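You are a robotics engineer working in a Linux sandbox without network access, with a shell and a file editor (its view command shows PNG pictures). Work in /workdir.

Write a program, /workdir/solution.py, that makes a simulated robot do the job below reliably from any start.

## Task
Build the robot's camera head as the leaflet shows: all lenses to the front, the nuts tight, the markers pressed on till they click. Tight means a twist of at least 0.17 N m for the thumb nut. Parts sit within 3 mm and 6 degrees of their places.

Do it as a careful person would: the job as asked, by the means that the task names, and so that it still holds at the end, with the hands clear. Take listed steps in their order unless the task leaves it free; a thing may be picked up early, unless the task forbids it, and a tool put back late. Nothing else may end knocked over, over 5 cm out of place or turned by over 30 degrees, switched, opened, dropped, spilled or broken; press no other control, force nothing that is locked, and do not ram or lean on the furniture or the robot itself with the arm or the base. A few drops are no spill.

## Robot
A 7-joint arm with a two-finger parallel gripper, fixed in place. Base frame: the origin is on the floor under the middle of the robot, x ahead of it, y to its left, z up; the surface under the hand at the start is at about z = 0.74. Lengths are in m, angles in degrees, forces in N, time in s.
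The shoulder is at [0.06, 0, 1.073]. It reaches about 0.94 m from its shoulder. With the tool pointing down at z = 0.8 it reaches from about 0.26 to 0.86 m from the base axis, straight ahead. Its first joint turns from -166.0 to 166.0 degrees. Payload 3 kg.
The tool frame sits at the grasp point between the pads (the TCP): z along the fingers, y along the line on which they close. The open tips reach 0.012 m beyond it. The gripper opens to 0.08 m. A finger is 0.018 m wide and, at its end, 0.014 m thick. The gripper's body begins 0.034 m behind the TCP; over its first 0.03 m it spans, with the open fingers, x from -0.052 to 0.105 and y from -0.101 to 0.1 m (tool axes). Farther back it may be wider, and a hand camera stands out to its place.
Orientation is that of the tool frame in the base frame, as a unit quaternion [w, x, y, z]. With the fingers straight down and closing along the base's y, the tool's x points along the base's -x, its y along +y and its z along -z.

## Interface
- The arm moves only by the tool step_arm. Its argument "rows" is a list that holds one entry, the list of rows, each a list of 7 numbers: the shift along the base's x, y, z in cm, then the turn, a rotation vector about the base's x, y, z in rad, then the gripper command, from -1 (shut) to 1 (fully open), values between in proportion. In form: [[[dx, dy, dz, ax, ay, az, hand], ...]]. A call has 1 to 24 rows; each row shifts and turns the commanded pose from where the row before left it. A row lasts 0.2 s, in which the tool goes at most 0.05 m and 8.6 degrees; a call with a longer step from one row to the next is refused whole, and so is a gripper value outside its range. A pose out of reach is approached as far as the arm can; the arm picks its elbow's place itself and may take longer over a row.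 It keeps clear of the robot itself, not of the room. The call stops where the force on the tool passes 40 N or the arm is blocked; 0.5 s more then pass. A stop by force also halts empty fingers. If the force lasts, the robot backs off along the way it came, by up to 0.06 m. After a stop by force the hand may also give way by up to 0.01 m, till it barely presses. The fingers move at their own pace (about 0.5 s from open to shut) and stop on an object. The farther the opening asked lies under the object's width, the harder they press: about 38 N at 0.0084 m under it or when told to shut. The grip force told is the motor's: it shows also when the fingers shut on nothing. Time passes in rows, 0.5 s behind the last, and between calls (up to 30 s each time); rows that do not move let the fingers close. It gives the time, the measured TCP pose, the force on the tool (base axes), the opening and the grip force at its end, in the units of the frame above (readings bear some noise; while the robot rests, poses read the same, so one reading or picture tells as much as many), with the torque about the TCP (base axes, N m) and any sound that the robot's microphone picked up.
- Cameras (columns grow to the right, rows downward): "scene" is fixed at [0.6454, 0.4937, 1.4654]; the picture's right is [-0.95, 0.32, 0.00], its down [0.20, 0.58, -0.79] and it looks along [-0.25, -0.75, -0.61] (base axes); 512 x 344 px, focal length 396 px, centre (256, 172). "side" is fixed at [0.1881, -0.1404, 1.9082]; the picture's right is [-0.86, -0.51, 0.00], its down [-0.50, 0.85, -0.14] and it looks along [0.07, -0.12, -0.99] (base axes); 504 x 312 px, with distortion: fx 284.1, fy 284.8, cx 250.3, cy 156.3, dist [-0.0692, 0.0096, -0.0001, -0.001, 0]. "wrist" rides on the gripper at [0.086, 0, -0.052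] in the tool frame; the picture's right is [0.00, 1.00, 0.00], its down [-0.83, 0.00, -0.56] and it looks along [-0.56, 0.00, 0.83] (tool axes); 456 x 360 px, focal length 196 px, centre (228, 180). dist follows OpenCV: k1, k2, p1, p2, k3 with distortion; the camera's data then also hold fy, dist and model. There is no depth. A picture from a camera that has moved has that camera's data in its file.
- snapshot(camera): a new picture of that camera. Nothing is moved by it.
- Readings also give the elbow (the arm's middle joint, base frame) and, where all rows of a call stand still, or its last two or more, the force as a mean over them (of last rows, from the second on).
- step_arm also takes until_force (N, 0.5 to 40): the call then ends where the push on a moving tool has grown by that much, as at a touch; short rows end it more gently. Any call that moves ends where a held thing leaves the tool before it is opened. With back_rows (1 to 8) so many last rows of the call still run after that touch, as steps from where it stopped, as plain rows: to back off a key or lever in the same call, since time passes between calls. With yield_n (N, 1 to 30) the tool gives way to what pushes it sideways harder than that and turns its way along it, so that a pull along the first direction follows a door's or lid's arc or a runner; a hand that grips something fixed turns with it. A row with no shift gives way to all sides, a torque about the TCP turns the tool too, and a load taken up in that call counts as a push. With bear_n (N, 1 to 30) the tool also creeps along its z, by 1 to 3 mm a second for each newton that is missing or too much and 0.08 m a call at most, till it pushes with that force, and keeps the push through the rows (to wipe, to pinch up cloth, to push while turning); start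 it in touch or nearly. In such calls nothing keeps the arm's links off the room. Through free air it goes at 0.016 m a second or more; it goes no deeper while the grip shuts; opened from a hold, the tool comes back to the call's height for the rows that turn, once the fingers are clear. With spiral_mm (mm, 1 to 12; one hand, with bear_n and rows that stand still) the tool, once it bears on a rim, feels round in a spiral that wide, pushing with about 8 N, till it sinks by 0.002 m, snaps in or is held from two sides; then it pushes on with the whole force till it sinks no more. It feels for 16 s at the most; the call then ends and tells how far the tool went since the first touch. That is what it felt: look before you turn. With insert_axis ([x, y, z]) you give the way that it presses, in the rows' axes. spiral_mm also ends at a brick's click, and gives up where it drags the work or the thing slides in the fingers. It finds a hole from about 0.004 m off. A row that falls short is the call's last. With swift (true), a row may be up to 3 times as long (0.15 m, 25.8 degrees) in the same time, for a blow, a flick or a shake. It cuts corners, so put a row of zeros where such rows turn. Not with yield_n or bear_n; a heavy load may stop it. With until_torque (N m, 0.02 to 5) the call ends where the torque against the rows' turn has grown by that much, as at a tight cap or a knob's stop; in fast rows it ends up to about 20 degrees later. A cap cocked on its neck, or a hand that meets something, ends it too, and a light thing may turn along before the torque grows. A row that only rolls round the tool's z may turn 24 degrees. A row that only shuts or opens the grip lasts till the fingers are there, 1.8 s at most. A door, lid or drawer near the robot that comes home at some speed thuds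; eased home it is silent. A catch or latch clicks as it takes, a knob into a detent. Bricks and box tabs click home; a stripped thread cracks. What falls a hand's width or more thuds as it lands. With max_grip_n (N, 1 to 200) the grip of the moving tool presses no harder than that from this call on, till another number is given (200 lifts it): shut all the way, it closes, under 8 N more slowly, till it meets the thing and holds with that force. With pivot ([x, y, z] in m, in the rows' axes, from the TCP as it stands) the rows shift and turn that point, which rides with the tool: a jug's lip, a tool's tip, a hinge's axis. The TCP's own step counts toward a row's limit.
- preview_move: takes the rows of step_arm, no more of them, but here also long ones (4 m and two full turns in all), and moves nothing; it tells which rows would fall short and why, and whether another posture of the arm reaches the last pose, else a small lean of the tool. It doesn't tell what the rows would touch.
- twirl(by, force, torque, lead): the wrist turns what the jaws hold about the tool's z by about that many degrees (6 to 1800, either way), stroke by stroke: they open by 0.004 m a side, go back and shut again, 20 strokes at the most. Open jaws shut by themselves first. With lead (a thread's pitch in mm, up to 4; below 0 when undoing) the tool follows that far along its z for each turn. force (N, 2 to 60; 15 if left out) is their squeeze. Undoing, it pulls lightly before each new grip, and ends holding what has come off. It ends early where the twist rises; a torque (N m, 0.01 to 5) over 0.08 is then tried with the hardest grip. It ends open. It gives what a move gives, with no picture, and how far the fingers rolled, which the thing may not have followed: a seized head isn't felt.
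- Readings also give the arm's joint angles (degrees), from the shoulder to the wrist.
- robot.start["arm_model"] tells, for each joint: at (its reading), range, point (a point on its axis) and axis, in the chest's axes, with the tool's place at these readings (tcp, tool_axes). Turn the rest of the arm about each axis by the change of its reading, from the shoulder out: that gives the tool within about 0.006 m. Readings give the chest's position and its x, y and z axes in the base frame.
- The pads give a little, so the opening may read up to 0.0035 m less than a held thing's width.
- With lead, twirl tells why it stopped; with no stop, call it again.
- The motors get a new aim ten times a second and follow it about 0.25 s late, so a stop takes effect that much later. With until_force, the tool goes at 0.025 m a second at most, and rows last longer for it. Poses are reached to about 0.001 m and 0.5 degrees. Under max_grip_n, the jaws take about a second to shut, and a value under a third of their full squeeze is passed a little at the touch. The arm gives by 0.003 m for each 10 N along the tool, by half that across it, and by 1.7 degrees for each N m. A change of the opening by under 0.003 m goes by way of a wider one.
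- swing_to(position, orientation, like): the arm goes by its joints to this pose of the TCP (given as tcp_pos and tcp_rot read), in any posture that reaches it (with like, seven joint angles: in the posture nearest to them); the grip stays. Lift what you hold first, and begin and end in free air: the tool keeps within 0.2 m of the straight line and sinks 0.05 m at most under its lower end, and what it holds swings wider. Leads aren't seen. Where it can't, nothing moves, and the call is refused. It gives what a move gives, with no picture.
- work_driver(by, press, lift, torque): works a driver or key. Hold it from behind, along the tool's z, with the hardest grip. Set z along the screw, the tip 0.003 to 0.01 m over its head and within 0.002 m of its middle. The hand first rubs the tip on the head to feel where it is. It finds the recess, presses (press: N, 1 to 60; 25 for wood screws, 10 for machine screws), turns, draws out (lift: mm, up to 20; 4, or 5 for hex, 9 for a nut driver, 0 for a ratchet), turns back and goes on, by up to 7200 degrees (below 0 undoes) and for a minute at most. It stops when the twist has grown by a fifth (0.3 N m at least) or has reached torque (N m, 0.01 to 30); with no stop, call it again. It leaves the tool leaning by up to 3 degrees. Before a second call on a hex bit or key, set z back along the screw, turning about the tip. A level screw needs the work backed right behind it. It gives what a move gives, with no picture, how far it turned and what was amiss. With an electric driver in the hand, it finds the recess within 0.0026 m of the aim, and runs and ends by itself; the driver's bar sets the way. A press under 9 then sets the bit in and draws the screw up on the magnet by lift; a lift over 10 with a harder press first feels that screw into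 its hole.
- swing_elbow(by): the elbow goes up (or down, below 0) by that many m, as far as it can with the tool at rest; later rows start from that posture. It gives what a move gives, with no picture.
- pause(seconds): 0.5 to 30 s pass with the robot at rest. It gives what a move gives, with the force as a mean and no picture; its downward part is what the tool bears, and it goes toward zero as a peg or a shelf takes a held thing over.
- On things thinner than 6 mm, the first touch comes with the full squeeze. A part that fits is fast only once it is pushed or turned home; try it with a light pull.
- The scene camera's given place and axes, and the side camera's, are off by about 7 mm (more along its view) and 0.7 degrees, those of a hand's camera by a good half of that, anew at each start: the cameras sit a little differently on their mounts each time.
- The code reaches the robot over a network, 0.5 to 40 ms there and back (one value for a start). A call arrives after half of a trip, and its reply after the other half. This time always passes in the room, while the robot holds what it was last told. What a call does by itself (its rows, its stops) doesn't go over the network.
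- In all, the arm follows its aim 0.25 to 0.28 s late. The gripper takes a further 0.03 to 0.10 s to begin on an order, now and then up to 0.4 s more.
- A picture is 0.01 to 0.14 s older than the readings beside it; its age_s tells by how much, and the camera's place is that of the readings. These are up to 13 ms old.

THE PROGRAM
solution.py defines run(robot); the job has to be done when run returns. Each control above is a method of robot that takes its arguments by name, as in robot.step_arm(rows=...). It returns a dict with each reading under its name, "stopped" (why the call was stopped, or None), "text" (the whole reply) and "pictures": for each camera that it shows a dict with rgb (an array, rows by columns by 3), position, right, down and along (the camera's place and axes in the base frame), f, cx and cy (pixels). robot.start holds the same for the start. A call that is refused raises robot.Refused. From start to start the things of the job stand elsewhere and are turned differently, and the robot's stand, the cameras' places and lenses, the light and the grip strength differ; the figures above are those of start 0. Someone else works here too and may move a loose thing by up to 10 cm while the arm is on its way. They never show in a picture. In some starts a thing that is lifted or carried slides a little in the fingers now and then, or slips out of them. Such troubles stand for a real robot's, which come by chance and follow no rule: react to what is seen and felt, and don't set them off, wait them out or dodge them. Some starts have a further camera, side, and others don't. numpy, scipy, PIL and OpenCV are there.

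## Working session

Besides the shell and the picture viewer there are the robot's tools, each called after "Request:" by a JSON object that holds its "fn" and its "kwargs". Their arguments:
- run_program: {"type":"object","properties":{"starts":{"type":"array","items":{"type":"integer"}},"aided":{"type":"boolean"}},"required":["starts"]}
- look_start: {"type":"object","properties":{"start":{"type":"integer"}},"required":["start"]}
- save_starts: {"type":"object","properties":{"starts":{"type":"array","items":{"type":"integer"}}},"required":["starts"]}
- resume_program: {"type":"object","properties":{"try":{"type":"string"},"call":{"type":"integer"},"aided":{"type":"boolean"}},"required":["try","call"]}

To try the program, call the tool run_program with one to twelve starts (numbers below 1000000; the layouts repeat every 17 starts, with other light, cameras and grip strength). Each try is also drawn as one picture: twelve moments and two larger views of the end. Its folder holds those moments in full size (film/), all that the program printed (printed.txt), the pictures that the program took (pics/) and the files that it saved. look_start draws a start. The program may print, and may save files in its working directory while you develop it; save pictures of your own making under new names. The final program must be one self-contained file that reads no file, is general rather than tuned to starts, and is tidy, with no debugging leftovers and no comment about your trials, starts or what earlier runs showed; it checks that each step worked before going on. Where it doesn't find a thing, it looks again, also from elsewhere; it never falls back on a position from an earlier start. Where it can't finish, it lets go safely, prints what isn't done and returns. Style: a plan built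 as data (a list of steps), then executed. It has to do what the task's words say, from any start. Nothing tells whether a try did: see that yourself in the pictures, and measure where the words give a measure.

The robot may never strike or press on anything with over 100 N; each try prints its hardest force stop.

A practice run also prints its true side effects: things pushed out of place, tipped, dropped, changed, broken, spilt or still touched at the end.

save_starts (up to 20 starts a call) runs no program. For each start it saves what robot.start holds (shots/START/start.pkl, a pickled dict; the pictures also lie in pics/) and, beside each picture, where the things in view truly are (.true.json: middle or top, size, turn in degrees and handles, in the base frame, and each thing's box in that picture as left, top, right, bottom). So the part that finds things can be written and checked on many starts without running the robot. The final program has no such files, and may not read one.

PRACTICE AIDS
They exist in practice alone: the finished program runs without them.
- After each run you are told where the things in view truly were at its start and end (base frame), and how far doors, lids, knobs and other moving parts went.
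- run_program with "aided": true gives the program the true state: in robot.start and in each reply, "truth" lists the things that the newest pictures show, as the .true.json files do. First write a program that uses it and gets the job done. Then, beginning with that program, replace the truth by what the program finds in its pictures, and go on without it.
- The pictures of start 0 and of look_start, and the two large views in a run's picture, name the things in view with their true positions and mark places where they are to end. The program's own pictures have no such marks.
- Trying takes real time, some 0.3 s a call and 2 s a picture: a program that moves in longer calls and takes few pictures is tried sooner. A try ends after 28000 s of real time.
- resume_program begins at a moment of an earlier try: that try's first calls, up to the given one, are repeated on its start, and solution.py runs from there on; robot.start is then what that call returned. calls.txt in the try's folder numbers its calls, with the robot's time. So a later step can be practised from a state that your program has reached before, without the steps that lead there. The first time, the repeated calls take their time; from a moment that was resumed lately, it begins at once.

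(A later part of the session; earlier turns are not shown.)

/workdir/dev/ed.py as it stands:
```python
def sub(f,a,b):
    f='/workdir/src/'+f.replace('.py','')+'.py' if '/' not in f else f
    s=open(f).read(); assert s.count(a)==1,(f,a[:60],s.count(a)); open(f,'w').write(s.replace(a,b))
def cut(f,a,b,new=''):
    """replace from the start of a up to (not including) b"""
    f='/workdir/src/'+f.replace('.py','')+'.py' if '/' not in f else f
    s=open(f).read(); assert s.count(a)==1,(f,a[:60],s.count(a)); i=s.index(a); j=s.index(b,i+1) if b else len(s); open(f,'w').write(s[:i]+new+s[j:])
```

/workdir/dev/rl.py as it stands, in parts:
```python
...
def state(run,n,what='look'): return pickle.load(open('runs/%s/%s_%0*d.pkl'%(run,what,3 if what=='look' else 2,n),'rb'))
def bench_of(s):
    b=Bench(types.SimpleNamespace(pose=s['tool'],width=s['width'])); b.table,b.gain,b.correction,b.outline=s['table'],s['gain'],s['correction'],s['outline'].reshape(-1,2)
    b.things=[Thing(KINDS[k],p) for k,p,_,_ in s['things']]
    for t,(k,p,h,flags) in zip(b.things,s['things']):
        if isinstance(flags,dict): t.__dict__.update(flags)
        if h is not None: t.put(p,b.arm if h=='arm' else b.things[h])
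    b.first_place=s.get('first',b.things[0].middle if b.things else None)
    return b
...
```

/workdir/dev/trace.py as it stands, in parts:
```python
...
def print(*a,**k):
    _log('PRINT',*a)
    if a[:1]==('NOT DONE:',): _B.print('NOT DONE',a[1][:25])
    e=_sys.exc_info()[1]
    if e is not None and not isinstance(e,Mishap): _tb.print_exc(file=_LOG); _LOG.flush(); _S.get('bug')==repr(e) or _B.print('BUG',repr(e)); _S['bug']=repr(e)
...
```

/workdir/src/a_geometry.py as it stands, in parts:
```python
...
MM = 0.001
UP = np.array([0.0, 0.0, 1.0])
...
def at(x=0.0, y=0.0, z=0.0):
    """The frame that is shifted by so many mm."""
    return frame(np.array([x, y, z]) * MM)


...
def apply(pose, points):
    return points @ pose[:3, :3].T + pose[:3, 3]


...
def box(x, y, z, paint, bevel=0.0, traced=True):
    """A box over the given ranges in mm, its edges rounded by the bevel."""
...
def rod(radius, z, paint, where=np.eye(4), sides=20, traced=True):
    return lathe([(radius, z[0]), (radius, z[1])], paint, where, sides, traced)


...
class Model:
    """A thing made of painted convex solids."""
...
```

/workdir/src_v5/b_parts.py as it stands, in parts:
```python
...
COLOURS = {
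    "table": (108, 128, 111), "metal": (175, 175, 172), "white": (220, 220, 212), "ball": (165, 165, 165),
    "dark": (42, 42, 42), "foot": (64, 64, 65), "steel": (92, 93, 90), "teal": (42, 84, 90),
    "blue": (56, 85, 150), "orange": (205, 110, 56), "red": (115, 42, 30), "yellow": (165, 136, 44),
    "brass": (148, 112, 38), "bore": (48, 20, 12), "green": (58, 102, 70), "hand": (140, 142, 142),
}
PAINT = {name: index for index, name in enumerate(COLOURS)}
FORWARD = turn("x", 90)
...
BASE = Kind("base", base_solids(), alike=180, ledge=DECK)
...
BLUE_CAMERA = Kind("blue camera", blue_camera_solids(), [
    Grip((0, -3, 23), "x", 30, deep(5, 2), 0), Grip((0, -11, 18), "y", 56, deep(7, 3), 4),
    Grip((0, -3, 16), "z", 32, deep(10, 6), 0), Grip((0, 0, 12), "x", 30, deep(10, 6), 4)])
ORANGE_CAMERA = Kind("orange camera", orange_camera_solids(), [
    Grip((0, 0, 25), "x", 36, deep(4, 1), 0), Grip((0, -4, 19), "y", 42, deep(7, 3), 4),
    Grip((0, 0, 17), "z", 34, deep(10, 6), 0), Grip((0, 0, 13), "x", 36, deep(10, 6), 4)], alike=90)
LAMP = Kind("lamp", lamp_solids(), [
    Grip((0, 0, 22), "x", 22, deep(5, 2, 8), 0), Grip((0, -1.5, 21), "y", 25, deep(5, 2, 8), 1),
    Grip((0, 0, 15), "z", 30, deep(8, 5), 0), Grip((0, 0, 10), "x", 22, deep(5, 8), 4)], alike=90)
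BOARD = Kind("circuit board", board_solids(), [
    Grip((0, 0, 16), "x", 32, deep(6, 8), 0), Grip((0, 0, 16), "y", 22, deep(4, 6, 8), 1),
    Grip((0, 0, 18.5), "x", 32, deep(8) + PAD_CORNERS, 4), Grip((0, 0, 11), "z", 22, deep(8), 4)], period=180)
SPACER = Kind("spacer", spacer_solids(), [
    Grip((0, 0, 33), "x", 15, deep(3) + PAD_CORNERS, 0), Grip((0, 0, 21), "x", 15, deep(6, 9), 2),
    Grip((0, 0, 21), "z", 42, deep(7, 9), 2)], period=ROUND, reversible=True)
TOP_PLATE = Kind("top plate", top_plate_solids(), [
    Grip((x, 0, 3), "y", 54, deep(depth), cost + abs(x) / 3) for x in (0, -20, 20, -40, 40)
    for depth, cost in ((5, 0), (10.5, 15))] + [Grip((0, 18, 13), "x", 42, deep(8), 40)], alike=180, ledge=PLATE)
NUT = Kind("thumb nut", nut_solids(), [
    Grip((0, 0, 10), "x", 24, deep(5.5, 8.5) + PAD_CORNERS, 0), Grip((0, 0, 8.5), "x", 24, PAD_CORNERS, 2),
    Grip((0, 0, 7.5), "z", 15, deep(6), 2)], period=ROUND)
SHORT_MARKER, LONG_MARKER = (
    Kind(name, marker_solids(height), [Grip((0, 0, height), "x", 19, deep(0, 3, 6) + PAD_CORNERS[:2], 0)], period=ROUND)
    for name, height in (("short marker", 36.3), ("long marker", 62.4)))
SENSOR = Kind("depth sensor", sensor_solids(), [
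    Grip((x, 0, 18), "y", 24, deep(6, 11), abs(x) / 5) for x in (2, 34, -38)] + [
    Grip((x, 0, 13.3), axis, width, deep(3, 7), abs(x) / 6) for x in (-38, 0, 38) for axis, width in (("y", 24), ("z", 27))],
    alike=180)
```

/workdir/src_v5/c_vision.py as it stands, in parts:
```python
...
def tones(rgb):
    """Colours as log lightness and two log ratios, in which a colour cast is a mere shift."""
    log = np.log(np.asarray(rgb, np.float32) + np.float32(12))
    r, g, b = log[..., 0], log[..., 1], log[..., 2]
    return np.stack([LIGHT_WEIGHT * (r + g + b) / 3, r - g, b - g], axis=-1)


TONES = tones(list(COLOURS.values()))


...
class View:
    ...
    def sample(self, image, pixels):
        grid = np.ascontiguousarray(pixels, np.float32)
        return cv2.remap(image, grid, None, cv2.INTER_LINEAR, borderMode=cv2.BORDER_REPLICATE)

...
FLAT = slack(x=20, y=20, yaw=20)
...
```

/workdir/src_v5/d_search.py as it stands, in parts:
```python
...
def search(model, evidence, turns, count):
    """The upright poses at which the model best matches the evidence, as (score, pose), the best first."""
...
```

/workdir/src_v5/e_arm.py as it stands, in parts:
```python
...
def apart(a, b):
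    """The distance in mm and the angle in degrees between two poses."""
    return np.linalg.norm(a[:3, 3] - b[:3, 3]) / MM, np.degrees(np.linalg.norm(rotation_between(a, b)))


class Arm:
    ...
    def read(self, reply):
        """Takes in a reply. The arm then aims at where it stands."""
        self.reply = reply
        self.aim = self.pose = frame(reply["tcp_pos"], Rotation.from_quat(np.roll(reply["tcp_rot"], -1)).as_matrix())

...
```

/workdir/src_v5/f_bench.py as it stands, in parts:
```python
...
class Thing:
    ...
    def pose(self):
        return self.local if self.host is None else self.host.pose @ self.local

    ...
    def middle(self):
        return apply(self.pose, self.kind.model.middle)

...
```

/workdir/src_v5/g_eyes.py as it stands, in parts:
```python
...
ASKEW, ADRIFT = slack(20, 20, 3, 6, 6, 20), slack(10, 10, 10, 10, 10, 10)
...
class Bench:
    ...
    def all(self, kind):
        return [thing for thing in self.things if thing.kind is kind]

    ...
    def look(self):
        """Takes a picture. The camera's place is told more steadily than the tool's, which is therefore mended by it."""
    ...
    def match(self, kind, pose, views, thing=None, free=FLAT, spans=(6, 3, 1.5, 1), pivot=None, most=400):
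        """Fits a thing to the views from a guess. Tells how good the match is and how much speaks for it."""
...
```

View /workdir/v/a.png

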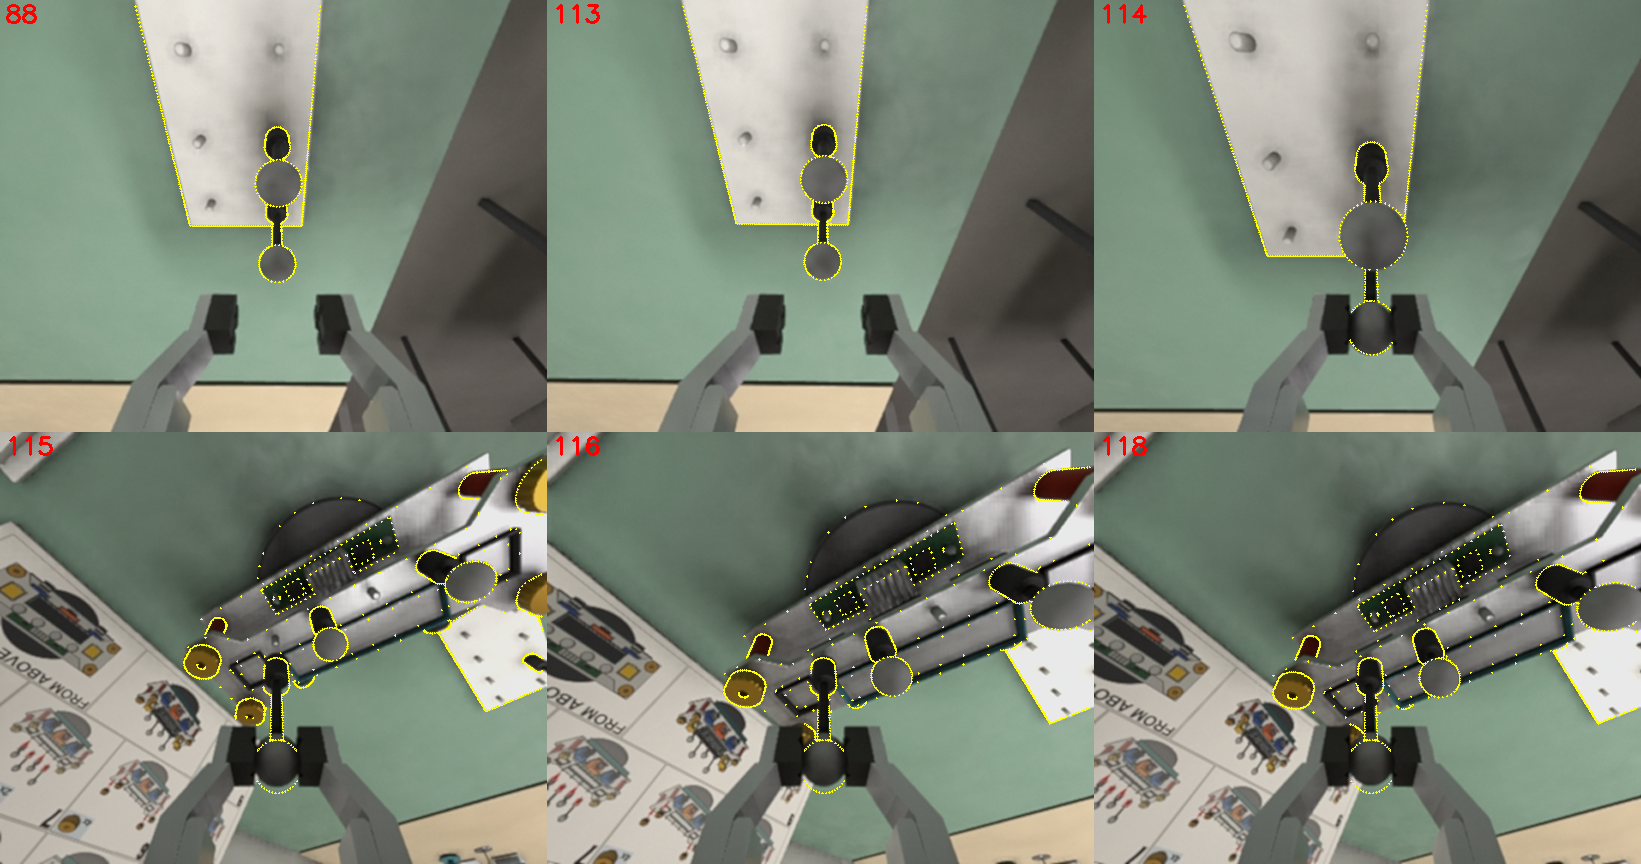

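```bash
cd /workdir; cat > dev/t50.py <<'EOF'
exec(open('dev/fl.py').read())
import re
cases=[]
for R in sorted(glob.glob('runs/032_*')):
    R=R.split('/')[1]
    for l in open('runs/%s/log.txt'%R):
        m=re.search(r'match (long|short) marker \[(\d+)\]',l)
        if m and not (R.endswith('103') and 88<int(m[2])<113): cases.append((R,int(m[2]),LONG_MARKER if m[1]=='long' else SHORT_MARKER))
data=[]
for R,n,K in cases:
    st=state(R,n); b=bench_of(st); v=look(R,n)
    t=min(b.all(K),key=lambda t:np.linalg.norm(apply(t.pose,K.model.corners[:,2].max()*UP)-st['tool'][:3,3]))
    data.append((R,n,K,b,v,t,'seated' if t.seated else 'held' if st['width']<22 else 'tray'))
print(len(data))
for col in (165,140,125,110,95):
    TONES[PAINT['ball']]=tones([col]*3); out={}
    for R,n,K,b,v,t,w in data:
        s=b.match(K,t.pose,[v],t); out.setdefault(w,[]).append((s.quality,apart(s.pose,t.pose)[0]))
        if R.endswith('103') and n in(88,113,114): print('   ',n,'%.2f %.1f'%out[w][-1])
    print(col,{w:(np.percentile([q for q,_ in x],[0,10,50]).round(2).tolist(),np.percentile([d for _,d in x],[50,90,100]).round(1).tolist()) for w,x in out.items()})
EOF
timeout 550 python dev/t50.py; sed -n '/def likeness/,/^def /p' src/d_search.py
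```

```text
145
    88 0.29 0.6
    113 0.30 0.6
    114 0.25 4.7
165 {'tray': ([0.29, 0.35, 0.65], [0.4, 0.8, 1.1]), 'held': ([0.25, 0.34, 0.51], [0.3, 0.9, 4.7]), 'seated': ([0.37, 0.4, 0.48], [0.3, 0.7, 1.4])}
    88 0.33 0.9
    113 0.36 0.7
    114 0.22 0.4
140 {'tray': ([0.33, 0.42, 0.68], [0.4, 0.9, 1.1]), 'held': ([0.22, 0.34, 0.51], [0.3, 0.8, 2.3]), 'seated': ([0.4, 0.46, 0.56], [0.3, 0.7, 1.3])}
    88 0.43 0.8
    113 0.47 0.7
    114 0.25 0.4
125 {'tray': ([0.43, 0.54, 0.7], [0.4, 0.9, 1.1]), 'held': ([0.25, 0.37, 0.52], [0.3, 0.7, 1.0]), 'seated': ([0.46, 0.54, 0.62], [0.3, 0.7, 1.3])}
    88 0.56 0.7
    113 0.61 0.6
    114 0.36 0.3
110 {'tray': ([0.56, 0.64, 0.73], [0.4, 0.8, 1.1]), 'held': ([0.36, 0.44, 0.55], [0.3, 0.7, 1.0]), 'seated': ([0.54, 0.62, 0.69], [0.3, 0.8, 1.4])}
    88 0.60 0.6
    113 0.63 0.5
    114 0.42 0.4
95 {'tray': ([0.6, 0.64, 0.73], [0.4, 0.8, 1.1]), 'held': ([0.42, 0.48, 0.56], [0.3, 0.8, 1.0]), 'seated': ([0.52, 0.62, 0.68], [0.3, 0.8, 1.4])}
def likeness(model, pose, views, others=()):
    """How well the pixels that the model would cover show its colours."""
    agree, count = 0.0, 1e-9
    for view in views:
        corners = view.project(apply(pose, model.corners))
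        low, high = np.maximum(corners.min(0), 0).astype(int), np.minimum(corners.max(0) + 1, view.size).astype(int)
        if (high <= low).any():
            continue
        stride = max(1, int(np.sqrt(np.prod(high - low) / 2500)))
        pixels = np.stack(np.meshgrid(*(np.arange(a, b, stride) for a, b in zip(low, high))), -1).reshape(-1, 2)
        pixels = pixels[view.unblocked[pixels[:, 1], pixels[:, 0]] > 0]
        _, paint, owner = view.cast([(model, pose), *others], pixels)
        own = (owner == 0) & (FAMILY[paint] >= 0)
        pixels, paint = pixels[own], paint[own]
        shares = view.families[pixels[:, 1], pixels[:, 0]] / 255
        shares = shares @ MISTAKEN
        own = shares[np.arange(len(paint)), FAMILY[paint]]
        agree, count = agree + stride ** 2 * own.sum(), count + stride ** 2 * len(own)
    return agree / count


# ---------------------------------------------------------------- searching for a part that may lean at any angle

DICE = np.random.default_rng(0)


@functools.cache
def aspects(model):
```

```bash
cd /workdir; grep -n "TONES" src/*; cat > /tmp/e5.py <<'EOF'
exec(open('dev/ed.py').read())
sub('src/c_vision.py','''TONES = tones(list(COLOURS.values()))
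''','''# The tone of each paint at a thing's edge, where a ball is much darker than in its middle.
TONES = tones(list({**COLOURS, "ball": (102, 102, 102)}.values()))
''')
EOF
python /tmp/e5.py; cat > dev/t51.py <<'EOF'
exec(open('dev/fl.py').read())
import re,random
random.seed(0)
NK={k.name:k for k in (BASE,TOP_PLATE,BLUE_CAMERA,ORANGE_CAMERA,LAMP,BOARD,SPACER,NUT,SENSOR,SHORT_MARKER,LONG_MARKER)}
cases={}
for R in sorted(glob.glob('runs/032_*')):
    R=R.split('/')[1]
    for l in open('runs/%s/log.txt'%R):
        m=re.search(r'match ([a-z ]+) \[(\d+)\] q ([\d.]+) e \S+ d \[(\S+) (\S+)',l)
        if m and m[1] in NK and abs(float(m[4]))+abs(float(m[5]))<3: cases.setdefault(m[1],[]).append((float(m[3]),R,int(m[2])))
for k,c in cases.items():
    c.sort(); print(k,len(c),np.percentile([x[0] for x in c],[0,5,25,50]).round(2),[(x[1][-3:],x[2]) for x in c[:3]])
data={}
for k,c in cases.items():
    K=NK[k]
    for q,R,n in c[:8]+random.sample(c,10):
        st=state(R,n); b=bench_of(st); v=look(R,n)
        t=min(b.all(K),key=lambda t:np.linalg.norm((t.middle-st['tool'][:3,3])[:2]))
        data.setdefault(k,[]).append((K,b,v,t))
def score(k):
    q=[b.match(K,t.pose,[v],t).quality for K,b,v,t in data[k]]; return np.mean(q[:8]),np.mean(q[8:])
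for paint,kinds in dict(metal=['base','top plate','lamp','circuit board'],dark=['depth sensor','short marker','blue camera','top plate'],foot=['base'],teal=['top plate','base'],blue=['blue camera'],orange=['orange camera'],red=['spacer'],yellow=['lamp'],brass=['thumb nut'],green=['circuit board'],table=['thumb nut','base','circuit board','depth sensor']).items():
    keep=TONES[PAINT[paint]].copy()
    for s in (.6,.8,1,1.25):
        TONES[PAINT[paint]]=tones(np.array(COLOURS[paint])*s); print(paint,s,*['%s %.2f %.2f |'%(k,*score(k)) for k in kinds],flush=True)
    TONES[PAINT[paint]]=keep
EOF
timeout 560 python dev/t51.py
```

```text
src/c_vision.py:14:TONES = tones(list(COLOURS.values()))
src/c_vision.py:150:    expected = TONES[outline.outside] - TONES[outline.inside]
blue camera 71 [0.67 0.71 0.77 0.81] [('112', 45), ('109', 27), ('103', 18)]
base 229 [0.55 0.63 0.7  0.76] [('116', 97), ('101', 59), ('113', 45)]
orange camera 53 [0.34 0.43 0.65 0.78] [('115', 23), ('117', 25), ('112', 41)]
circuit board 38 [0.4  0.47 0.57 0.62] [('112', 49), ('108', 29), ('115', 31)]
spacer 161 [0.6  0.79 0.86 0.91] [('116', 68), ('114', 58), ('104', 47)]
top plate 401 [0.37 0.47 0.61 0.69] [('100', 116), ('100', 115), ('101', 123)]
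thumb nut 147 [0.   0.73 0.83 0.86] [('104', 68), ('104', 69), ('100', 75)]
short marker 72 [0.37 0.42 0.52 0.6 ] [('104', 83), ('114', 122), ('114', 129)]
long marker 80 [0.26 0.29 0.4  0.46] [('103', 98), ('103', 93), ('103', 108)]
depth sensor 52 [0.38 0.47 0.74 0.86] [('109', 99), ('112', 116), ('108', 101)]
lamp 100 [0.   0.68 0.76 0.83] [('117', 105), ('103', 138), ('103', 143)]
metal 0.6 base 0.61 0.73 | top plate 0.39 0.70 | lamp 0.55 0.80 | circuit board 0.50 0.64 |
metal 0.8 base 0.62 0.77 | top plate 0.40 0.71 | lamp 0.60 0.81 | circuit board 0.50 0.65 |
metal 1 base 0.60 0.76 | top plate 0.39 0.69 | lamp 0.60 0.82 | circuit board 0.49 0.65 |
metal 1.25 base 0.57 0.75 | top plate 0.38 0.67 | lamp 0.59 0.81 | circuit board 0.48 0.63 |
dark 0.6 depth sensor 0.44 0.68 | short marker 0.69 0.65 | blue camera 0.69 0.82 | top plate 0.39 0.69 |
dark 0.8 depth sensor 0.45 0.70 | short marker 0.69 0.65 | blue camera 0.70 0.83 | top plate 0.39 0.69 |
dark 1 depth sensor 0.46 0.72 | short marker 0.69 0.65 | blue camera 0.71 0.83 | top plate 0.39 0.69 |
dark 1.25 depth sensor 0.47 0.73 | short marker 0.69 0.65 | blue camera 0.71 0.84 | top plate 0.39 0.69 |
foot 0.6 base 0.59 0.76 |
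foot 0.8 base 0.60 0.76 |
foot 1 base 0.60 0.76 |
foot 1.25 base 0.59 0.76 |
teal 0.6 top plate 0.39 0.69 | base 0.59 0.76 |
teal 0.8 top plate 0.39 0.69 | base 0.60 0.76 |
teal 1 top plate 0.39 0.69 | base 0.60 0.76 |
teal 1.25 top plate 0.39 0.69 | base 0.59 0.76 |
blue 0.6 blue camera 0.70 0.83 |
blue 0.8 blue camera 0.71 0.83 |
blue 1 blue camera 0.71 0.83 |
blue 1.25 blue camera 0.68 0.82 |
orange 0.6 orange camera 0.44 0.72 |
orange 0.8 orange camera 0.44 0.73 |
orange 1 orange camera 0.44 0.73 |
orange 1.25 orange camera 0.44 0.72 |
red 0.6 spacer 0.72 0.89 |
red 0.8 spacer 0.72 0.90 |
red 1 spacer 0.70 0.89 |
red 1.25 spacer 0.69 0.89 |
yellow 0.6 lamp 0.59 0.80 |
yellow 0.8 lamp 0.59 0.81 |
yellow 1 lamp 0.60 0.82 |
yellow 1.25 lamp 0.60 0.82 |
brass 0.6 thumb nut 0.43 0.84 |
brass 0.8 thumb nut 0.45 0.84 |
brass 1 thumb nut 0.47 0.85 |
brass 1.25 thumb nut 0.48 0.85 |
green 0.6 circuit board 0.48 0.63 |
green 0.8 circuit board 0.49 0.64 |
green 1 circuit board 0.49 0.65 |
green 1.25 circuit board 0.50 0.65 |
table 0.6 thumb nut 0.49 0.85 | base 0.54 0.72 | circuit board 0.48 0.63 | depth sensor 0.46 0.73 |
table 0.8 thumb nut 0.49 0.85 | base 0.58 0.75 | circuit board 0.49 0.64 | depth sensor 0.46 0.72 |
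table 1 thumb nut 0.47 0.85 | base 0.60 0.76 | circuit board 0.49 0.65 | depth sensor 0.46 0.72 |
table 1.25 thumb nut 0.45 0.85 | base 0.61 0.76 | circuit board 0.50 0.65 | depth sensor 0.46 0.71 |
```

```bash
cd /workdir; sed -n '/STEP 28/,/STEP 29/p' runs/032_start113/log.txt | cut -c1-230; grep -B3 -A6 "no clear way" runs/032_start112/log.txt | cut -c1-200 | head -20
```

```text
 510 1416.4 STEP 28 depth sensor
 513 1427.6   match depth sensor [100] q 0.93 e 202 d [0.2 -0.3 0.0|0.0 0.0 -0.5]
 513 1427.6   ways depth sensor [100] 0.1s q 0.93 e 202 r0 [390.3 204.6 740.5|0.0 0.0 136.3] d [0.0 -0.0 0.0|0.0 0.0 -0.0] | next [(158, 0)]
 513 1427.6   route depth sensor cost 23 2.8s lean 0/26 w 24 to r0
 517 1441.6   match depth sensor [101] q 0.93 e 188 d [-0.9 0.0 0.0|0.0 0.0 0.2]
 521 1445.1   match depth sensor [102] q 0.87 e 170 d [-0.2 -0.9 0.0|0.0 0.0 0.1]
 522 1446.6   picked depth sensor w 23.4 local [-2.1 0.5 29.6|179.8 0.2 0.3]
 526 1456.2   hold [103] 0.1s [-2.1 0.5 29.6|179.8 0.2 0.3]
 526 1456.2   match top plate [103] q 0.74 e 154 d [0.1 -0.3 0.0|0.0 0.0 -0.1]
 528 1457.9   CALL step_arm {'until_force': 4} | stopped in row 6: TOUCH F [-0.1, -0.1, 0.5] T [0.02, 0.03, 0.02] z 866.4 w 23.4
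 528 1459.6   lower short -0.13 F [-0.1, -0.1, 0.5] off [0.1 -0.6 0.1|0.1 -0.1 -0.2]
 530 1460.3   CALL step_arm {'until_force': 2} | stopped in row 12: TOUCH F [0.4, 0.7, -0.4] T [0.0, -0.03, 0.07] z 869.3 w 23.4
 531 1463.1   CALL step_arm {'until_force': 4} | stopped in row 3: TOUCH F [0.8, 0.7, 0.3] T [-0.01, -0.06, 0.05] z 868.1 w 23.4
 531 1464.3   lower short 1.60 F [0.8, 0.7, 0.3] off [-0.3 1.2 1.2|0.1 0.1 0.1]
 534 1467.0   match top plate [104] q 0.74 e 159 d [0.2 0.1 0.0|0.0 0.0 -0.1]
 534 1467.0   match depth sensor [104] q 0.52 e 25 d [-0.4 -0.4 0.0|0.0 0.0 0.1]
 534 1467.0 PRINT done: depth sensor
 534 1467.0 STEP 29 left lamp
 597 1594.3 STEP 28 depth sensor
 599 1601.2   ways depth sensor [121] 2.9s q 0.78 e 121 r0 [394.1 434.8 835.6|-1.3 1.2 -44.7] d [0.7 1.0 1.1|-0.1 1.0 -179.0] | next [(60, 0), (59, 2)]
 600 1606.3   ODD SWING [60.0, 2.0, -6.0, 128.0, -18.0, 43.0, 67.0] [48.0, -1.0, 4.0, 136.0, 42.0, 27.0, -72.0] [57.0, -1.0, -4.0, 136.0, 42.0, 27.0, -72.0]
 603 1613.0   ways depth sensor [121, 122] 6.8s q 0.70 e 212 r1 [384.4 425.1 848.4|84.8 -0.1 134.2] d [-0.4 -14.0 12.4|83.4 1.0 178.9] | next [(212, 1), (195, 2)]
 608 1627.9   ways depth sensor [121, 122, 123] 10.0s q 0.73 e 246 r0 [395.3 435.2 834.6|1.0 0.3 -45.6] d [-0.3 -15.1 13.5|85.8 -0.1 -179.8] | next [(179, 0), (167, 2)]
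 608 1627.9   review lost: []
 609 1627.9   match top plate [124] q 0.56 e 86 d [0.1 0.1 0.0|0.0 0.0 0.0]
 609 1627.9   match depth sensor [124] q 0.81 e 110 d [-0.0 -0.8 0.0|0.0 0.0 -0.1]
 609 1627.9 PRINT done: depth sensor
 609 1627.9 STEP 31 check the upper deck
 616 1652.6   match top plate [127] q 0.60 e 71 d [0.1 0.1 0.0|0.0 0.0 -0.0]
 616 1652.6   match top plate [125, 126, 127] q 0.56 e 210 d [-0.4 -0.2 0.0|0.0 0.0 -0.1]
 616 1652.6   ways short marker [125, 126, 127] 0.1s q 0.64 e 98 r0 [403.8 468.7 834.3|-0.5 0.1 -165.6] d [-0.1 0.1 -0.2|-0.5 0.1 -0.0] | next []
 616 1652.6   ways short marker [125, 126, 127] 0.1s q 0.57 e 64 r0 [454.5 418.0 833.6|-2.1 -0.7 179.5] d [-0.4 -0.6 -0.9|-2.1 -0.7 0.0] | next []
 616 1652.6   ways long marker [125, 126, 127] 0.2s q 0.61 e 123 r0 [428.7 443.0 834.1|-0.2 -0.6 179.4] d [0.1 0.1 -0.4|-0.2 -0.6 0.0] | next []
 616 1652.6   ways long marker [125, 126, 127] 0.2s q 0.65 e 152 r0 [378.1 494.3 834.1|0.0 -0.2 -165.6] d [0.4 0.1 -0.4|0.0 -0.2 -0.0] | next []
 616 1652.6   ways depth sensor [125, 126, 127] 0.7s q 0.69 e 138 r0 [395.8 435.7 834.2|-2.0 0.1 134.3] d [0.1 0.3 -0.3|-2.0 0.1 179.9] | next [(114, 0)]
 616 1652.6   ways lamp [125, 126, 127] 0.5s q 0.80 e 151 r0 [461.1 383.2 833.8|-1.4 0.7 -45.3] d [-0.7 -0.9 -0.7|-1.4 0.7 0.3] | next [(95, 0), (88, 0)]
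 616 1652.6   ways lamp [125, 126, 127] 0.7s q 0.68 e 109 r0 [343.3 503.6 833.9|-1.9 1.1 -45.5] d [-1.2 -0.7 -0.6|-1.9 1.1 0.1] | next [(66, 0), (64, 0)]
 619 1664.5   ODD SWING [58.0, 2.0, -4.0, 128.0, -18.0, 42.0, 67.0] [46.0, -1.0, 7.0, 136.0, 42.0, 27.0, -73.0] [54.0, -1.0, -2.0, 136.0, 43.0, 27.0, -73.0]
 627 1678.0   match top plate [130] q 0.40 e 50 d [0.3 -0.2 0.0|0.0 0.0 0.2]
 627 1678.0   FIND top plate [130] 0.14 1.5s ['q 0.10 e -14 r0 [259.9 470.3 760.5|0.0 0.0 -45.0]', 'q 0.09 e -21 r0 [320.0 481.1 828.5|0.0 0.0 -35.0]', 'q 0.07 e -11 r0 [372.1 264.4 828.5|0.0 0.0 -40.6]']
 627 1678.0   match top plate [128, 129, 130] q 0.42 e 162 d [-0.3 0.0 0.0|0.0 0.0 -0.1]
 627 1678.0   ways depth sensor [128, 129, 130] 0.9s q 0.63 e 146 r0 [395.3 435.0 834.5|-0.1 -0.2 134.3] d [0.2 -0.4 -0.0|-0.1 -0.2 179.8] | next [(142, 0)]
 627 1678.0 MISHAP the depth sensor does not sit in its place
 627 1678.0 PRINT setback at check the upper deck: the depth sensor does not sit in its place
 628 1682.9 STEP 28 depth sensor
 630 1689.9   ways depth sensor [131] 2.0s q 0.80 e 96 r0 [394.5 434.8 835.7|0.1 1.0 -45.0] d [0.4 0.7 1.2|-0.0 0.8 -179.3] | next [(57, 0), (44, 1)]
 631 1694.2   ODD SWING [60.0, 2.0, -6.0, 128.0, -18.0, 42.0, 66.0] [48.0, -1.0, 4.0, 136.0, 42.0, 27.0, -72.0] [57.0, -1.0, -5.0, 136.0, 42.0, 27.0, -72.0]
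 634 1700.9   ways depth sensor [131, 132] 6.3s q 0.71 e 224 r1 [403.5 443.4 851.1|95.7 0.0 -45.7] d [-0.0 12.5 15.4|95.6 -1.0 -0.7] | next [(223, 1), (195, 1)]
 639 1715.2   ways depth sensor [131, 132, 133] 14.4s q 0.73 e 241 r0 [395.2 435.0 834.6|-0.1 0.1 -45.6] d [0.2 -15.2 13.5|-95.7 0.1 -0.1] | next [(176, 0), (162, 2)]
 639 1715.2   review lost: []
 640 1715.2   match top plate [134] q 0.56 e 83 d [0.3 -0.3 0.0|0.0 0.0 0.2]
 640 1715.2   match depth sensor [134] q 0.81 e 107 d [0.0 -0.5 0.0|0.0 0.0 -0.2]
 640 1715.2 PRINT done: depth sensor
 640 1715.2 STEP 31 check the upper deck
 647 1744.2   match top plate [137] q 0.58 e 74 d [0.3 1.0 0.0|0.0 0.0 -0.3]
 647 1744.2   match top plate [135, 136, 137] q 0.53 e 179 d [-0.7 -0.3 0.0|0.0 0.0 -0.1]
 647 1744.2   ways short marker [135, 136, 137] 0.2s q 0.62 e 89 r0 [403.7 468.6 834.1|-0.6 -0.2 -165.7] d [0.1 0.3 -0.4|-0.6 -0.2 0.0] | next []
 647 1744.2   ways short marker [135, 136, 137] 0.2s q 0.56 e 61 r0 [454.4 417.5 833.7|-1.2 -0.7 179.3] d [-0.4 -0.1 -0.8|-1.2 -0.7 0.0] | next []
 647 1744.2   ways long marker [135, 136, 137] 0.2s q 0.59 e 117 r0 [428.7 443.1 834.1|-0.4 -0.7 179.3] d [0.2 0.1 -0.4|-0.4 -0.7 0.0] | next []
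 647 1744.2   ways long marker [135, 136, 137] 0.2s q 0.64 e 133 r0 [377.8 494.2 833.9|0.0 -0.5 -165.7] d [0.9 0.2 -0.6|0.0 -0.5 -0.0] | next []
 647 1744.2   ways depth sensor [135, 136, 137] 0.8s q 0.76 e 155 r0 [395.4 435.5 834.1|1.0 0.0 -45.6] d [0.0 -0.3 -0.4|1.0 0.0 0.1] | next [(142, 0)]
 647 1744.2   ways lamp [135, 136, 137] 0.5s q 0.78 e 143 r0 [461.8 382.6 833.6|-1.3 -1.3 -46.0] d [0.4 -0.8 -0.9|-1.3 -1.3 -0.4] | next [(87, 0), (80, 0)]
 647 1744.2   ways lamp [135, 136, 137] 0.6s q 0.71 e 117 r0 [342.9 503.6 833.5|-2.4 1.1 -45.2] d [-1.3 -1.3 -1.0|-2.4 1.1 0.5] | next [(71, 0), (66, 0)]
 647 1744.2 PRINT done: check the upper deck
 647 1744.2 STEP 32 take the hand away
 648 1752.5 PRINT done: take the hand away
   0    0.0 STEP 0 find the base
  22   18.2   stock missing [] 6.3s
  22   18.2 MISHAP there is no clear way
  22   18.2 PRINT setback at find the base: there is no clear way
  22   18.2 STEP 0 find the base
  26   30.4   ODD SWING [15.0, 0.0, 8.0, 114.0, 0.0, 80.0, 0.0] [40.0, 0.0, -0.0, 114.0, 0.0, 80.0, 0.0] [24.0, 1.0, 17.0, 114.0, -0.0, 80.0, 0.0]
  28   31.9   ODD SWING [24.0, 1.0, 17.0, 114.0, -0.0, 80.0, 0.0] [58.0, 0.0, -0.0, 114.0, 0.0, 80.0, 0.0] [32.0, 1.0, 26.0, 114.0, -0.0, 80.0, 0.0]
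  30   34.3   ODD SWING [32.0, 1.0, 26.0, 114.0, -0.0, 80.0, 0.0] [76.0, 0.0, 0.0, 114.0, 0.0, 80.0, 0.0] [41.0, 1.0, 35.0, 114.0, -0.0, 80.0, 0.0]
  32   36.3   ODD SWING [41.0, 1.0, 35.0, 114.0, -0.0, 80.0, 0.0] [94.0, 0.0, -0.0, 114.0, 0.0, 80.0, 0.0] [50.0, 1.0, 44.0, 114.0, -1.0, 80.0, 1.0]
  46   47.6   stock missing [] 6.8s
```

```bash
cd /workdir; for k in "depth sensor" "lamp" "orange camera"; do echo "== $k"; grep -H "ways $k" runs/032_*/log.txt | sed -E 's/runs.032_start([0-9]+).log.txt: *[0-9]+ +[0-9.]+ +ways [a-z ]+(\[[0-9, ]+\]) .* q ([0-9.]+) e (-?[0-9]+) .* d \[.* (-?[0-9.]+)\] \| next \[(\((-?[0-9]+))?.*/\1 \2 q\3 e\4 next \7 turn \5/' | awk '{printf "%s; ", $0} END {print ""}' | cut -c1-3200; done; python dev/crop.py 032_start113 SENSOR 100 113 114 115 125 126 127 128 129 130 half=70 s=2.6 cols=5
```

```text
== depth sensor
100 [102] q0.89 e243 next 195 turn -0.0; 100 [117, 118, 119] q0.72 e154 next 115 turn -180.0; 100 [120, 121, 122] q0.75 e245 next 141 turn -0.3; 101 [105] q0.75 e129 next 87 turn -0.0; 101 [124, 125, 126] q0.64 e142 next 120 turn 0.0; 103 [133] q0.86 e168 next 128 turn -0.0; 103 [148, 149, 150] q0.66 e163 next 142 turn 0.0; 103 [151, 152, 153] q0.75 e177 next 123 turn -0.1; 104 [102] q0.90 e188 next 147 turn 0.0; 104 [117, 118, 119] q0.70 e139 next 137 turn 179.9; 104 [120, 121, 122] q0.76 e257 next 142 turn -0.4; 108 [93] q0.93 e248 next 201 turn -0.0; 108 [97] q0.93 e240 next 195 turn 0.0; 109 [95] q0.95 e222 next 177 turn 0.0; 109 [100, 101, 102] q0.70 e239 next 179 turn -0.2; 109 [113, 114, 115] q0.75 e174 next 141 turn -0.0; 112 [112] q0.90 e241 next 201 turn 0.0; 112 [117, 118, 119] q0.73 e238 next 183 turn -0.1; 112 [130, 131, 132] q0.69 e140 next 128 turn -0.2; 113 [100] q0.93 e202 next 158 turn -0.0; 113 [115, 116, 117] q0.69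 e144 next 131 turn 179.8; 113 [118, 119, 120] q0.64 e155 next 135 turn 179.8; 113 [121] q0.78 e121 next 60 turn -179.0; 113 [121, 122] q0.70 e212 next 212 turn 178.9; 113 [121, 122, 123] q0.73 e246 next 179 turn -179.8; 113 [125, 126, 127] q0.69 e138 next 114 turn 179.9; 113 [128, 129, 130] q0.63 e146 next 142 turn 179.8; 113 [131] q0.80 e96 next 57 turn -179.3; 113 [131, 132] q0.71 e224 next 223 turn -0.7; 113 [131, 132, 133] q0.73 e241 next 176 turn -0.1; 113 [135, 136, 137] q0.76 e155 next 142 turn 0.1; 114 [144] q0.90 e230 next 185 turn -0.0; 114 [163, 164, 165] q0.65 e104 next 66 turn 179.9; 114 [166, 167, 168] q0.57 e134 next 84 turn -0.2; 115 [97] q0.91 e234 next 191 turn -0.0; 115 [112, 113, 114] q0.75 e138 next 122 turn 0.0; 116 [136] q0.89 e246 next 196 turn -0.0; 116 [151, 152, 153] q0.59 e104 next 96 turn 0.1; 117 [100] q0.91 e252 next 204 turn 0.0; 117 [115, 116, 117] q0.71 e155 next 131 turn 180.0; 117 [118, 119, 120] q0.71 e278 next 194 turn -0.3; 
== lamp
100 [107] q0.93 e102 next 73 turn -0.0; 100 [112] q0.70 e81 next 39 turn -0.0; 100 [117, 118, 119] q0.73 e117 next 71 turn 1.1; 100 [117, 118, 119] q0.77 e141 next 87 turn 0.4; 101 [110] q0.69 e80 next 34 turn 0.0; 101 [115] q0.72 e58 next 19 turn 0.0; 101 [119] q0.92 e100 next 70 turn 0.0; 101 [124, 125, 126] q0.80 e147 next 97 turn 0.5; 101 [124, 125, 126] q0.72 e118 next 68 turn 0.9; 103 [138] q0.66 e77 next 36 turn -0.0; 103 [143] q0.66 e76 next 35 turn 0.1; 103 [148, 149, 150] q0.64 e96 next 72 turn 0.8; 103 [148, 149, 150] q0.81 e142 next 75 turn -1.1; 104 [107] q0.73 e87 next 48 turn 0.0; 104 [112] q0.68 e82 next 40 turn -0.0; 104 [117, 118, 119] q0.75 e125 next 78 turn 0.0; 104 [117, 118, 119] q0.79 e144 next 90 turn -0.6; 108 [102] q0.69 e77 next 37 turn 0.0; 108 [107] q0.89 e65 next 44 turn -0.0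; 109 [103] q0.72 e89 next 40 turn -0.0; 109 [108] q0.74 e92 next 40 turn 0.0; 109 [113, 114, 115] q0.73 e115 next 79 turn -0.3; 109 [113, 114, 115] q0.80 e132 next 88 turn -0.0; 112 [120] q0.74 e93 next 45 turn 0.0; 112 [125] q0.74 e91 next 41 turn 0.0; 112 [130, 131, 132] q0.75 e135 next 81 turn 0.3; 112 [130, 131, 132] q0.69 e112 next 68 turn -0.3; 113 [105] q0.89 e96 next 70 turn 0.1; 113 [110] q0.75 e92 next 34 turn -0.0; 113 [115, 116, 117] q0.82 e157 next 100 turn 0.3; 113 [115, 116, 117] q0.67 e104 next 65 turn 0.5; 113 [125, 126, 127] q0.80 e151 next 95 turn 0.3; 113 [125, 126, 127] q0.68 e109 next 66 turn 0.1; 113 [135, 136, 137] q0.78 e143 next 87 turn -0.4; 113 [135, 136, 137] q0.71 e117 next 71 turn 0.5; 114 [149] q0.72 e76 next 34 turn 0.0; 114 [154] q0.70 e88 next 50 turn 0.0; 114 [158] q0.72 e77 next 37 turn -0.0; 114 [163, 164, 165] q0.79 e132 next 88 turn 0.2; 114 [163, 164, 165] q0.71 e108 next 66 turn -0.4; 115 [102] q0.93 e94 next 67 turn -0.0; 115 [107] q0.71 e78 next 37 turn 0.0; 115 [112, 113, 114] q0.73 e110 next 79 turn -0.9; 115 [112, 113, 114] q0.78 e125 next 75 turn -0.1; 116 [141] q0.76 e92 next 45 turn -0.0; 116 [146] q0.68 e86 next 41 turn 0.0; 116 [151, 152, 153] q0.77 e147 next 103 turn -0.8; 116 [151, 152, 153] q0.70 e113 next 79 turn 0.2; 117 [105] q0.92 e105 next 80 turn -0.3; 117 [110] q0.71 e85 next 38 turn 0.0; 117 [115, 116, 117] q0.75 e131 next 72 turn 0.0; 117 [115, 116, 117] q0.76 e141 next 96 turn 0.6; 
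== orange camera
100 [23] q0.86 e150 next 76 turn 0.0; 100 [52, 53, 54] q0.68 e211 next 111 turn -0.4; 101 [23] q0.85 e146 next 78 turn -0.0; 101 [52, 53, 54] q0.71 e222 next 120 turn -0.8; 103 [21] q0.91 e143 next 69 turn -0.0; 103 [50, 51, 52] q0.63 e191 next 98 turn -0.5; 104 [21] q0.81 e171 next 89 turn 0.0; 104 [50, 51, 52] q0.73 e220 next 120 turn -0.5; 108 [19] q0.84 e177 next 94 turn 0.0; 108 [48, 49, 50] q0.71 e216 next 119 turn -0.6; 109 [21] q0.82 e159 next 81 turn -0.0; 109 [50, 51, 52] q0.73 e222 next 141 turn 0.3; 112 [34] q0.80 e117 next 104 turn 0.0; 112 [34, 35] q0.79 e235 next 182 turn 0.1; 112 [39] q0.94 e151 next 72 turn 0.0; 112 [68, 69, 70] q0.72 e199 next 108 turn -0.2; 113 [21] q0.83 e144 next 76 turn -0.0; 113 [50, 51, 52] q0.70 e212 next 113 turn -0.7; 114 [21] q0.84 e135 next 70 turn -0.0; 114 [79, 80, 81] q0.69 e211 next 124 turn 0.0; 115 [21] q0.89 e145 next 75 turn -0.0; 115 [53, 54, 55] q0.68 e220 next 125 turn -0.1; 116 [21] q0.80 e145 next 72 turn -0.0; 116 [27] q0.00 e-107 next -109 turn -90.0; 116 [27, 28] q0.00 e-0 next 0 turn 7.2; 116 [27, 28, 29] q0.02 e-92 next -92 turn -2.9; 116 [27, 28, 29, 30] q0.00 e-209 next -239 turn -1.3; 116 [34] q0.86 e169 next 129 turn -50.4; 116 [34, 35] q0.83 e314 next 208 turn -0.4; 116 [34, 35, 36] q0.82 e464 next 314 turn -0.0; 116 [91, 92, 93] q0.67 e200 next 122 turn -0.6; 117 [23] q0.88 e163 next 80 turn 0.0; 117 [52, 53, 54] q0.67 e243 next 124 turn -0.6; 
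```

View /workdir/v/a.png

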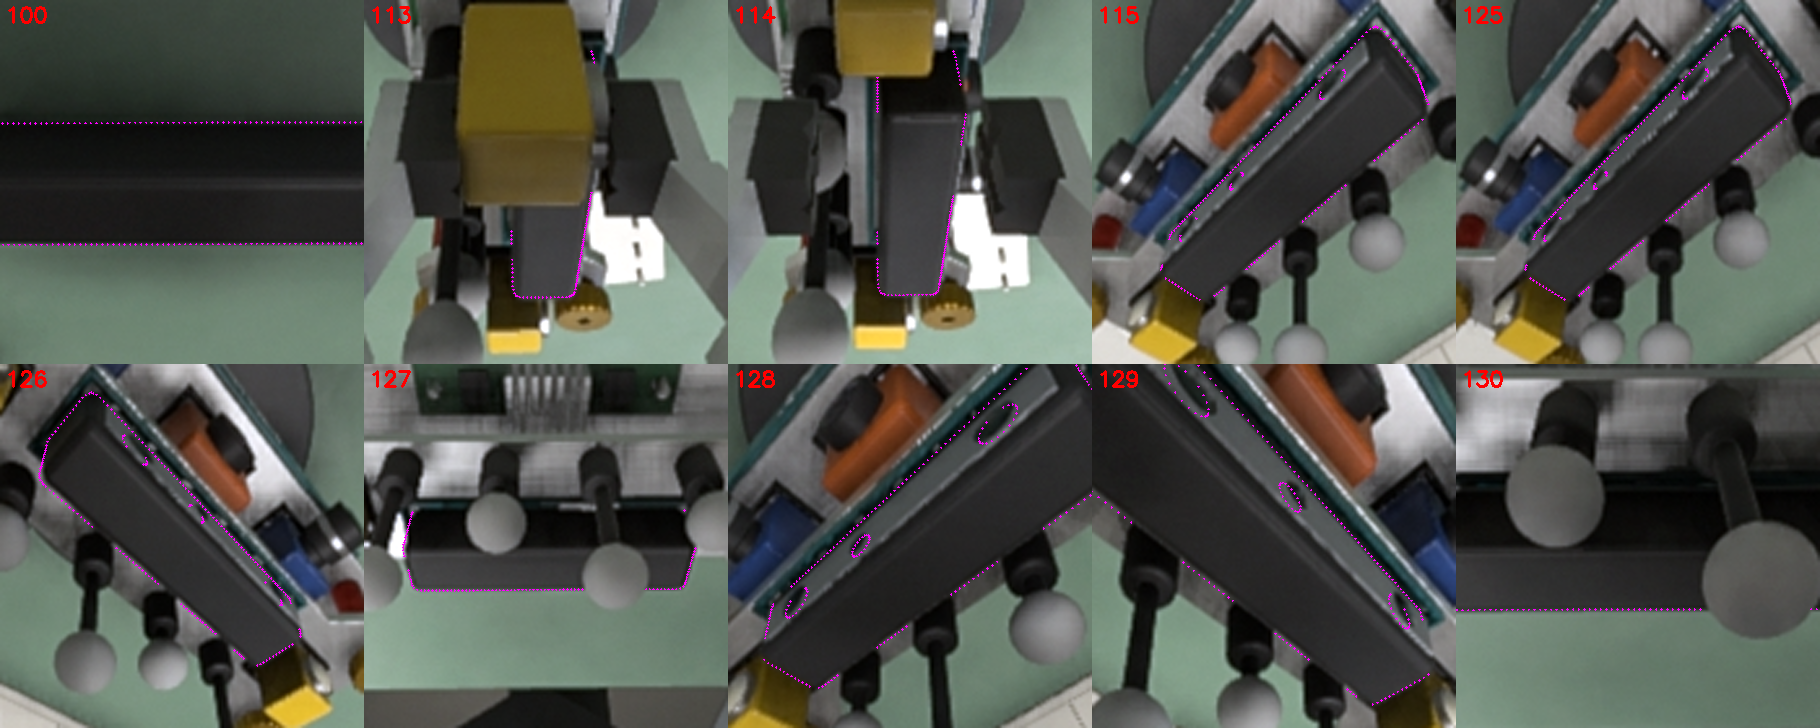

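```bash
cd /workdir; cat > dev/t52.py <<'EOF'
exec(open('dev/fl.py').read())
import re
data=[]
for R in sorted(glob.glob('runs/032_*')):
    R=R.split('/')[1]
    for l in open('runs/%s/log.txt'%R):
        m=re.search(r'ways depth sensor \[([\d, ]+)\]',l)
        if m:
            N=[int(x) for x in m[1].split(',')]
            if R.endswith('113') and 120<N[0]<125 or R.endswith('113') and N[0]>130: continue
            b=bench_of(state(R,N[-1]+(len(N)==1))); t,=b.all(SENSOR); data.append((R,N,b,t,[look(R,n) for n in N]))
def mk(wy,ly,traced,wx=51,wz=(8,23),lz=15.3):
    lenses = [rod(r, (11.7+wy, 11.7+wy+ly), "dark", at(x, 0, lz) @ FORWARD) for x, r in ((-36.5, 5.1), (8.2, 3.4), (36.5, 5.1))]
    window = box((-wx, wx), (-11.7-wy, -11.7), wz, "steel", traced=traced)
    return Model([box((-54.7, 54.7), (-11.7, 11.7), (0, 26.6), "dark", 3), window] + lenses,1.5*MM)
def ev(*a,**k):
    SENSOR.model=mk(*a,**k); M=[];Q=[]
    for R,N,b,t,V in data:
        s=[b.match(SENSOR,t.pose@x,V,t,ASKEW if len(N)>1 else FLAT) for x in SENSOR.lookalikes]; M.append(s[0].evidence-s[1].evidence); Q.append(s[0].quality)
    M=np.array(M); one=np.array([len(d[1])==1 for d in data])
    print(a,k,'single',np.percentile(M[one],[0,50]).round(),'multi',np.percentile(M[~one],[0,10,50]).round(),'q',np.percentile(Q,[0,50]).round(2),flush=True)
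if __name__=='__main__':
  for a in ((.1,.1,False),(.1,.1,True),(.6,.1,True),(1.,.1,True),(1.,.5,True),(1.5,.1,True),(1.,.1,False)): ev(*a)
EOF
timeout 560 python dev/t52.py
```

```text
(0.1, 0.1, False) {} single [40. 45.] multi [-36. -18.  16.] q [0.51 0.74]
(0.1, 0.1, True) {} single [146. 192.] multi [140. 178. 261.] q [0.62 0.79]
(0.6, 0.1, True) {} single [147. 188.] multi [120. 166. 271.] q [0.63 0.81]
(1.0, 0.1, True) {} single [100. 168.] multi [ 57. 139. 216.] q [0.61 0.77]
(1.0, 0.5, True) {} single [ 90. 162.] multi [ 52. 136. 219.] q [0.61 0.76]
(1.5, 0.1, True) {} single [ 6. 96.] multi [  2.  32. 114.] q [0.55 0.69]
(1.0, 0.1, False) {} single [34. 41.] multi [-30. -19.  40.] q [0.56 0.8 ]
```

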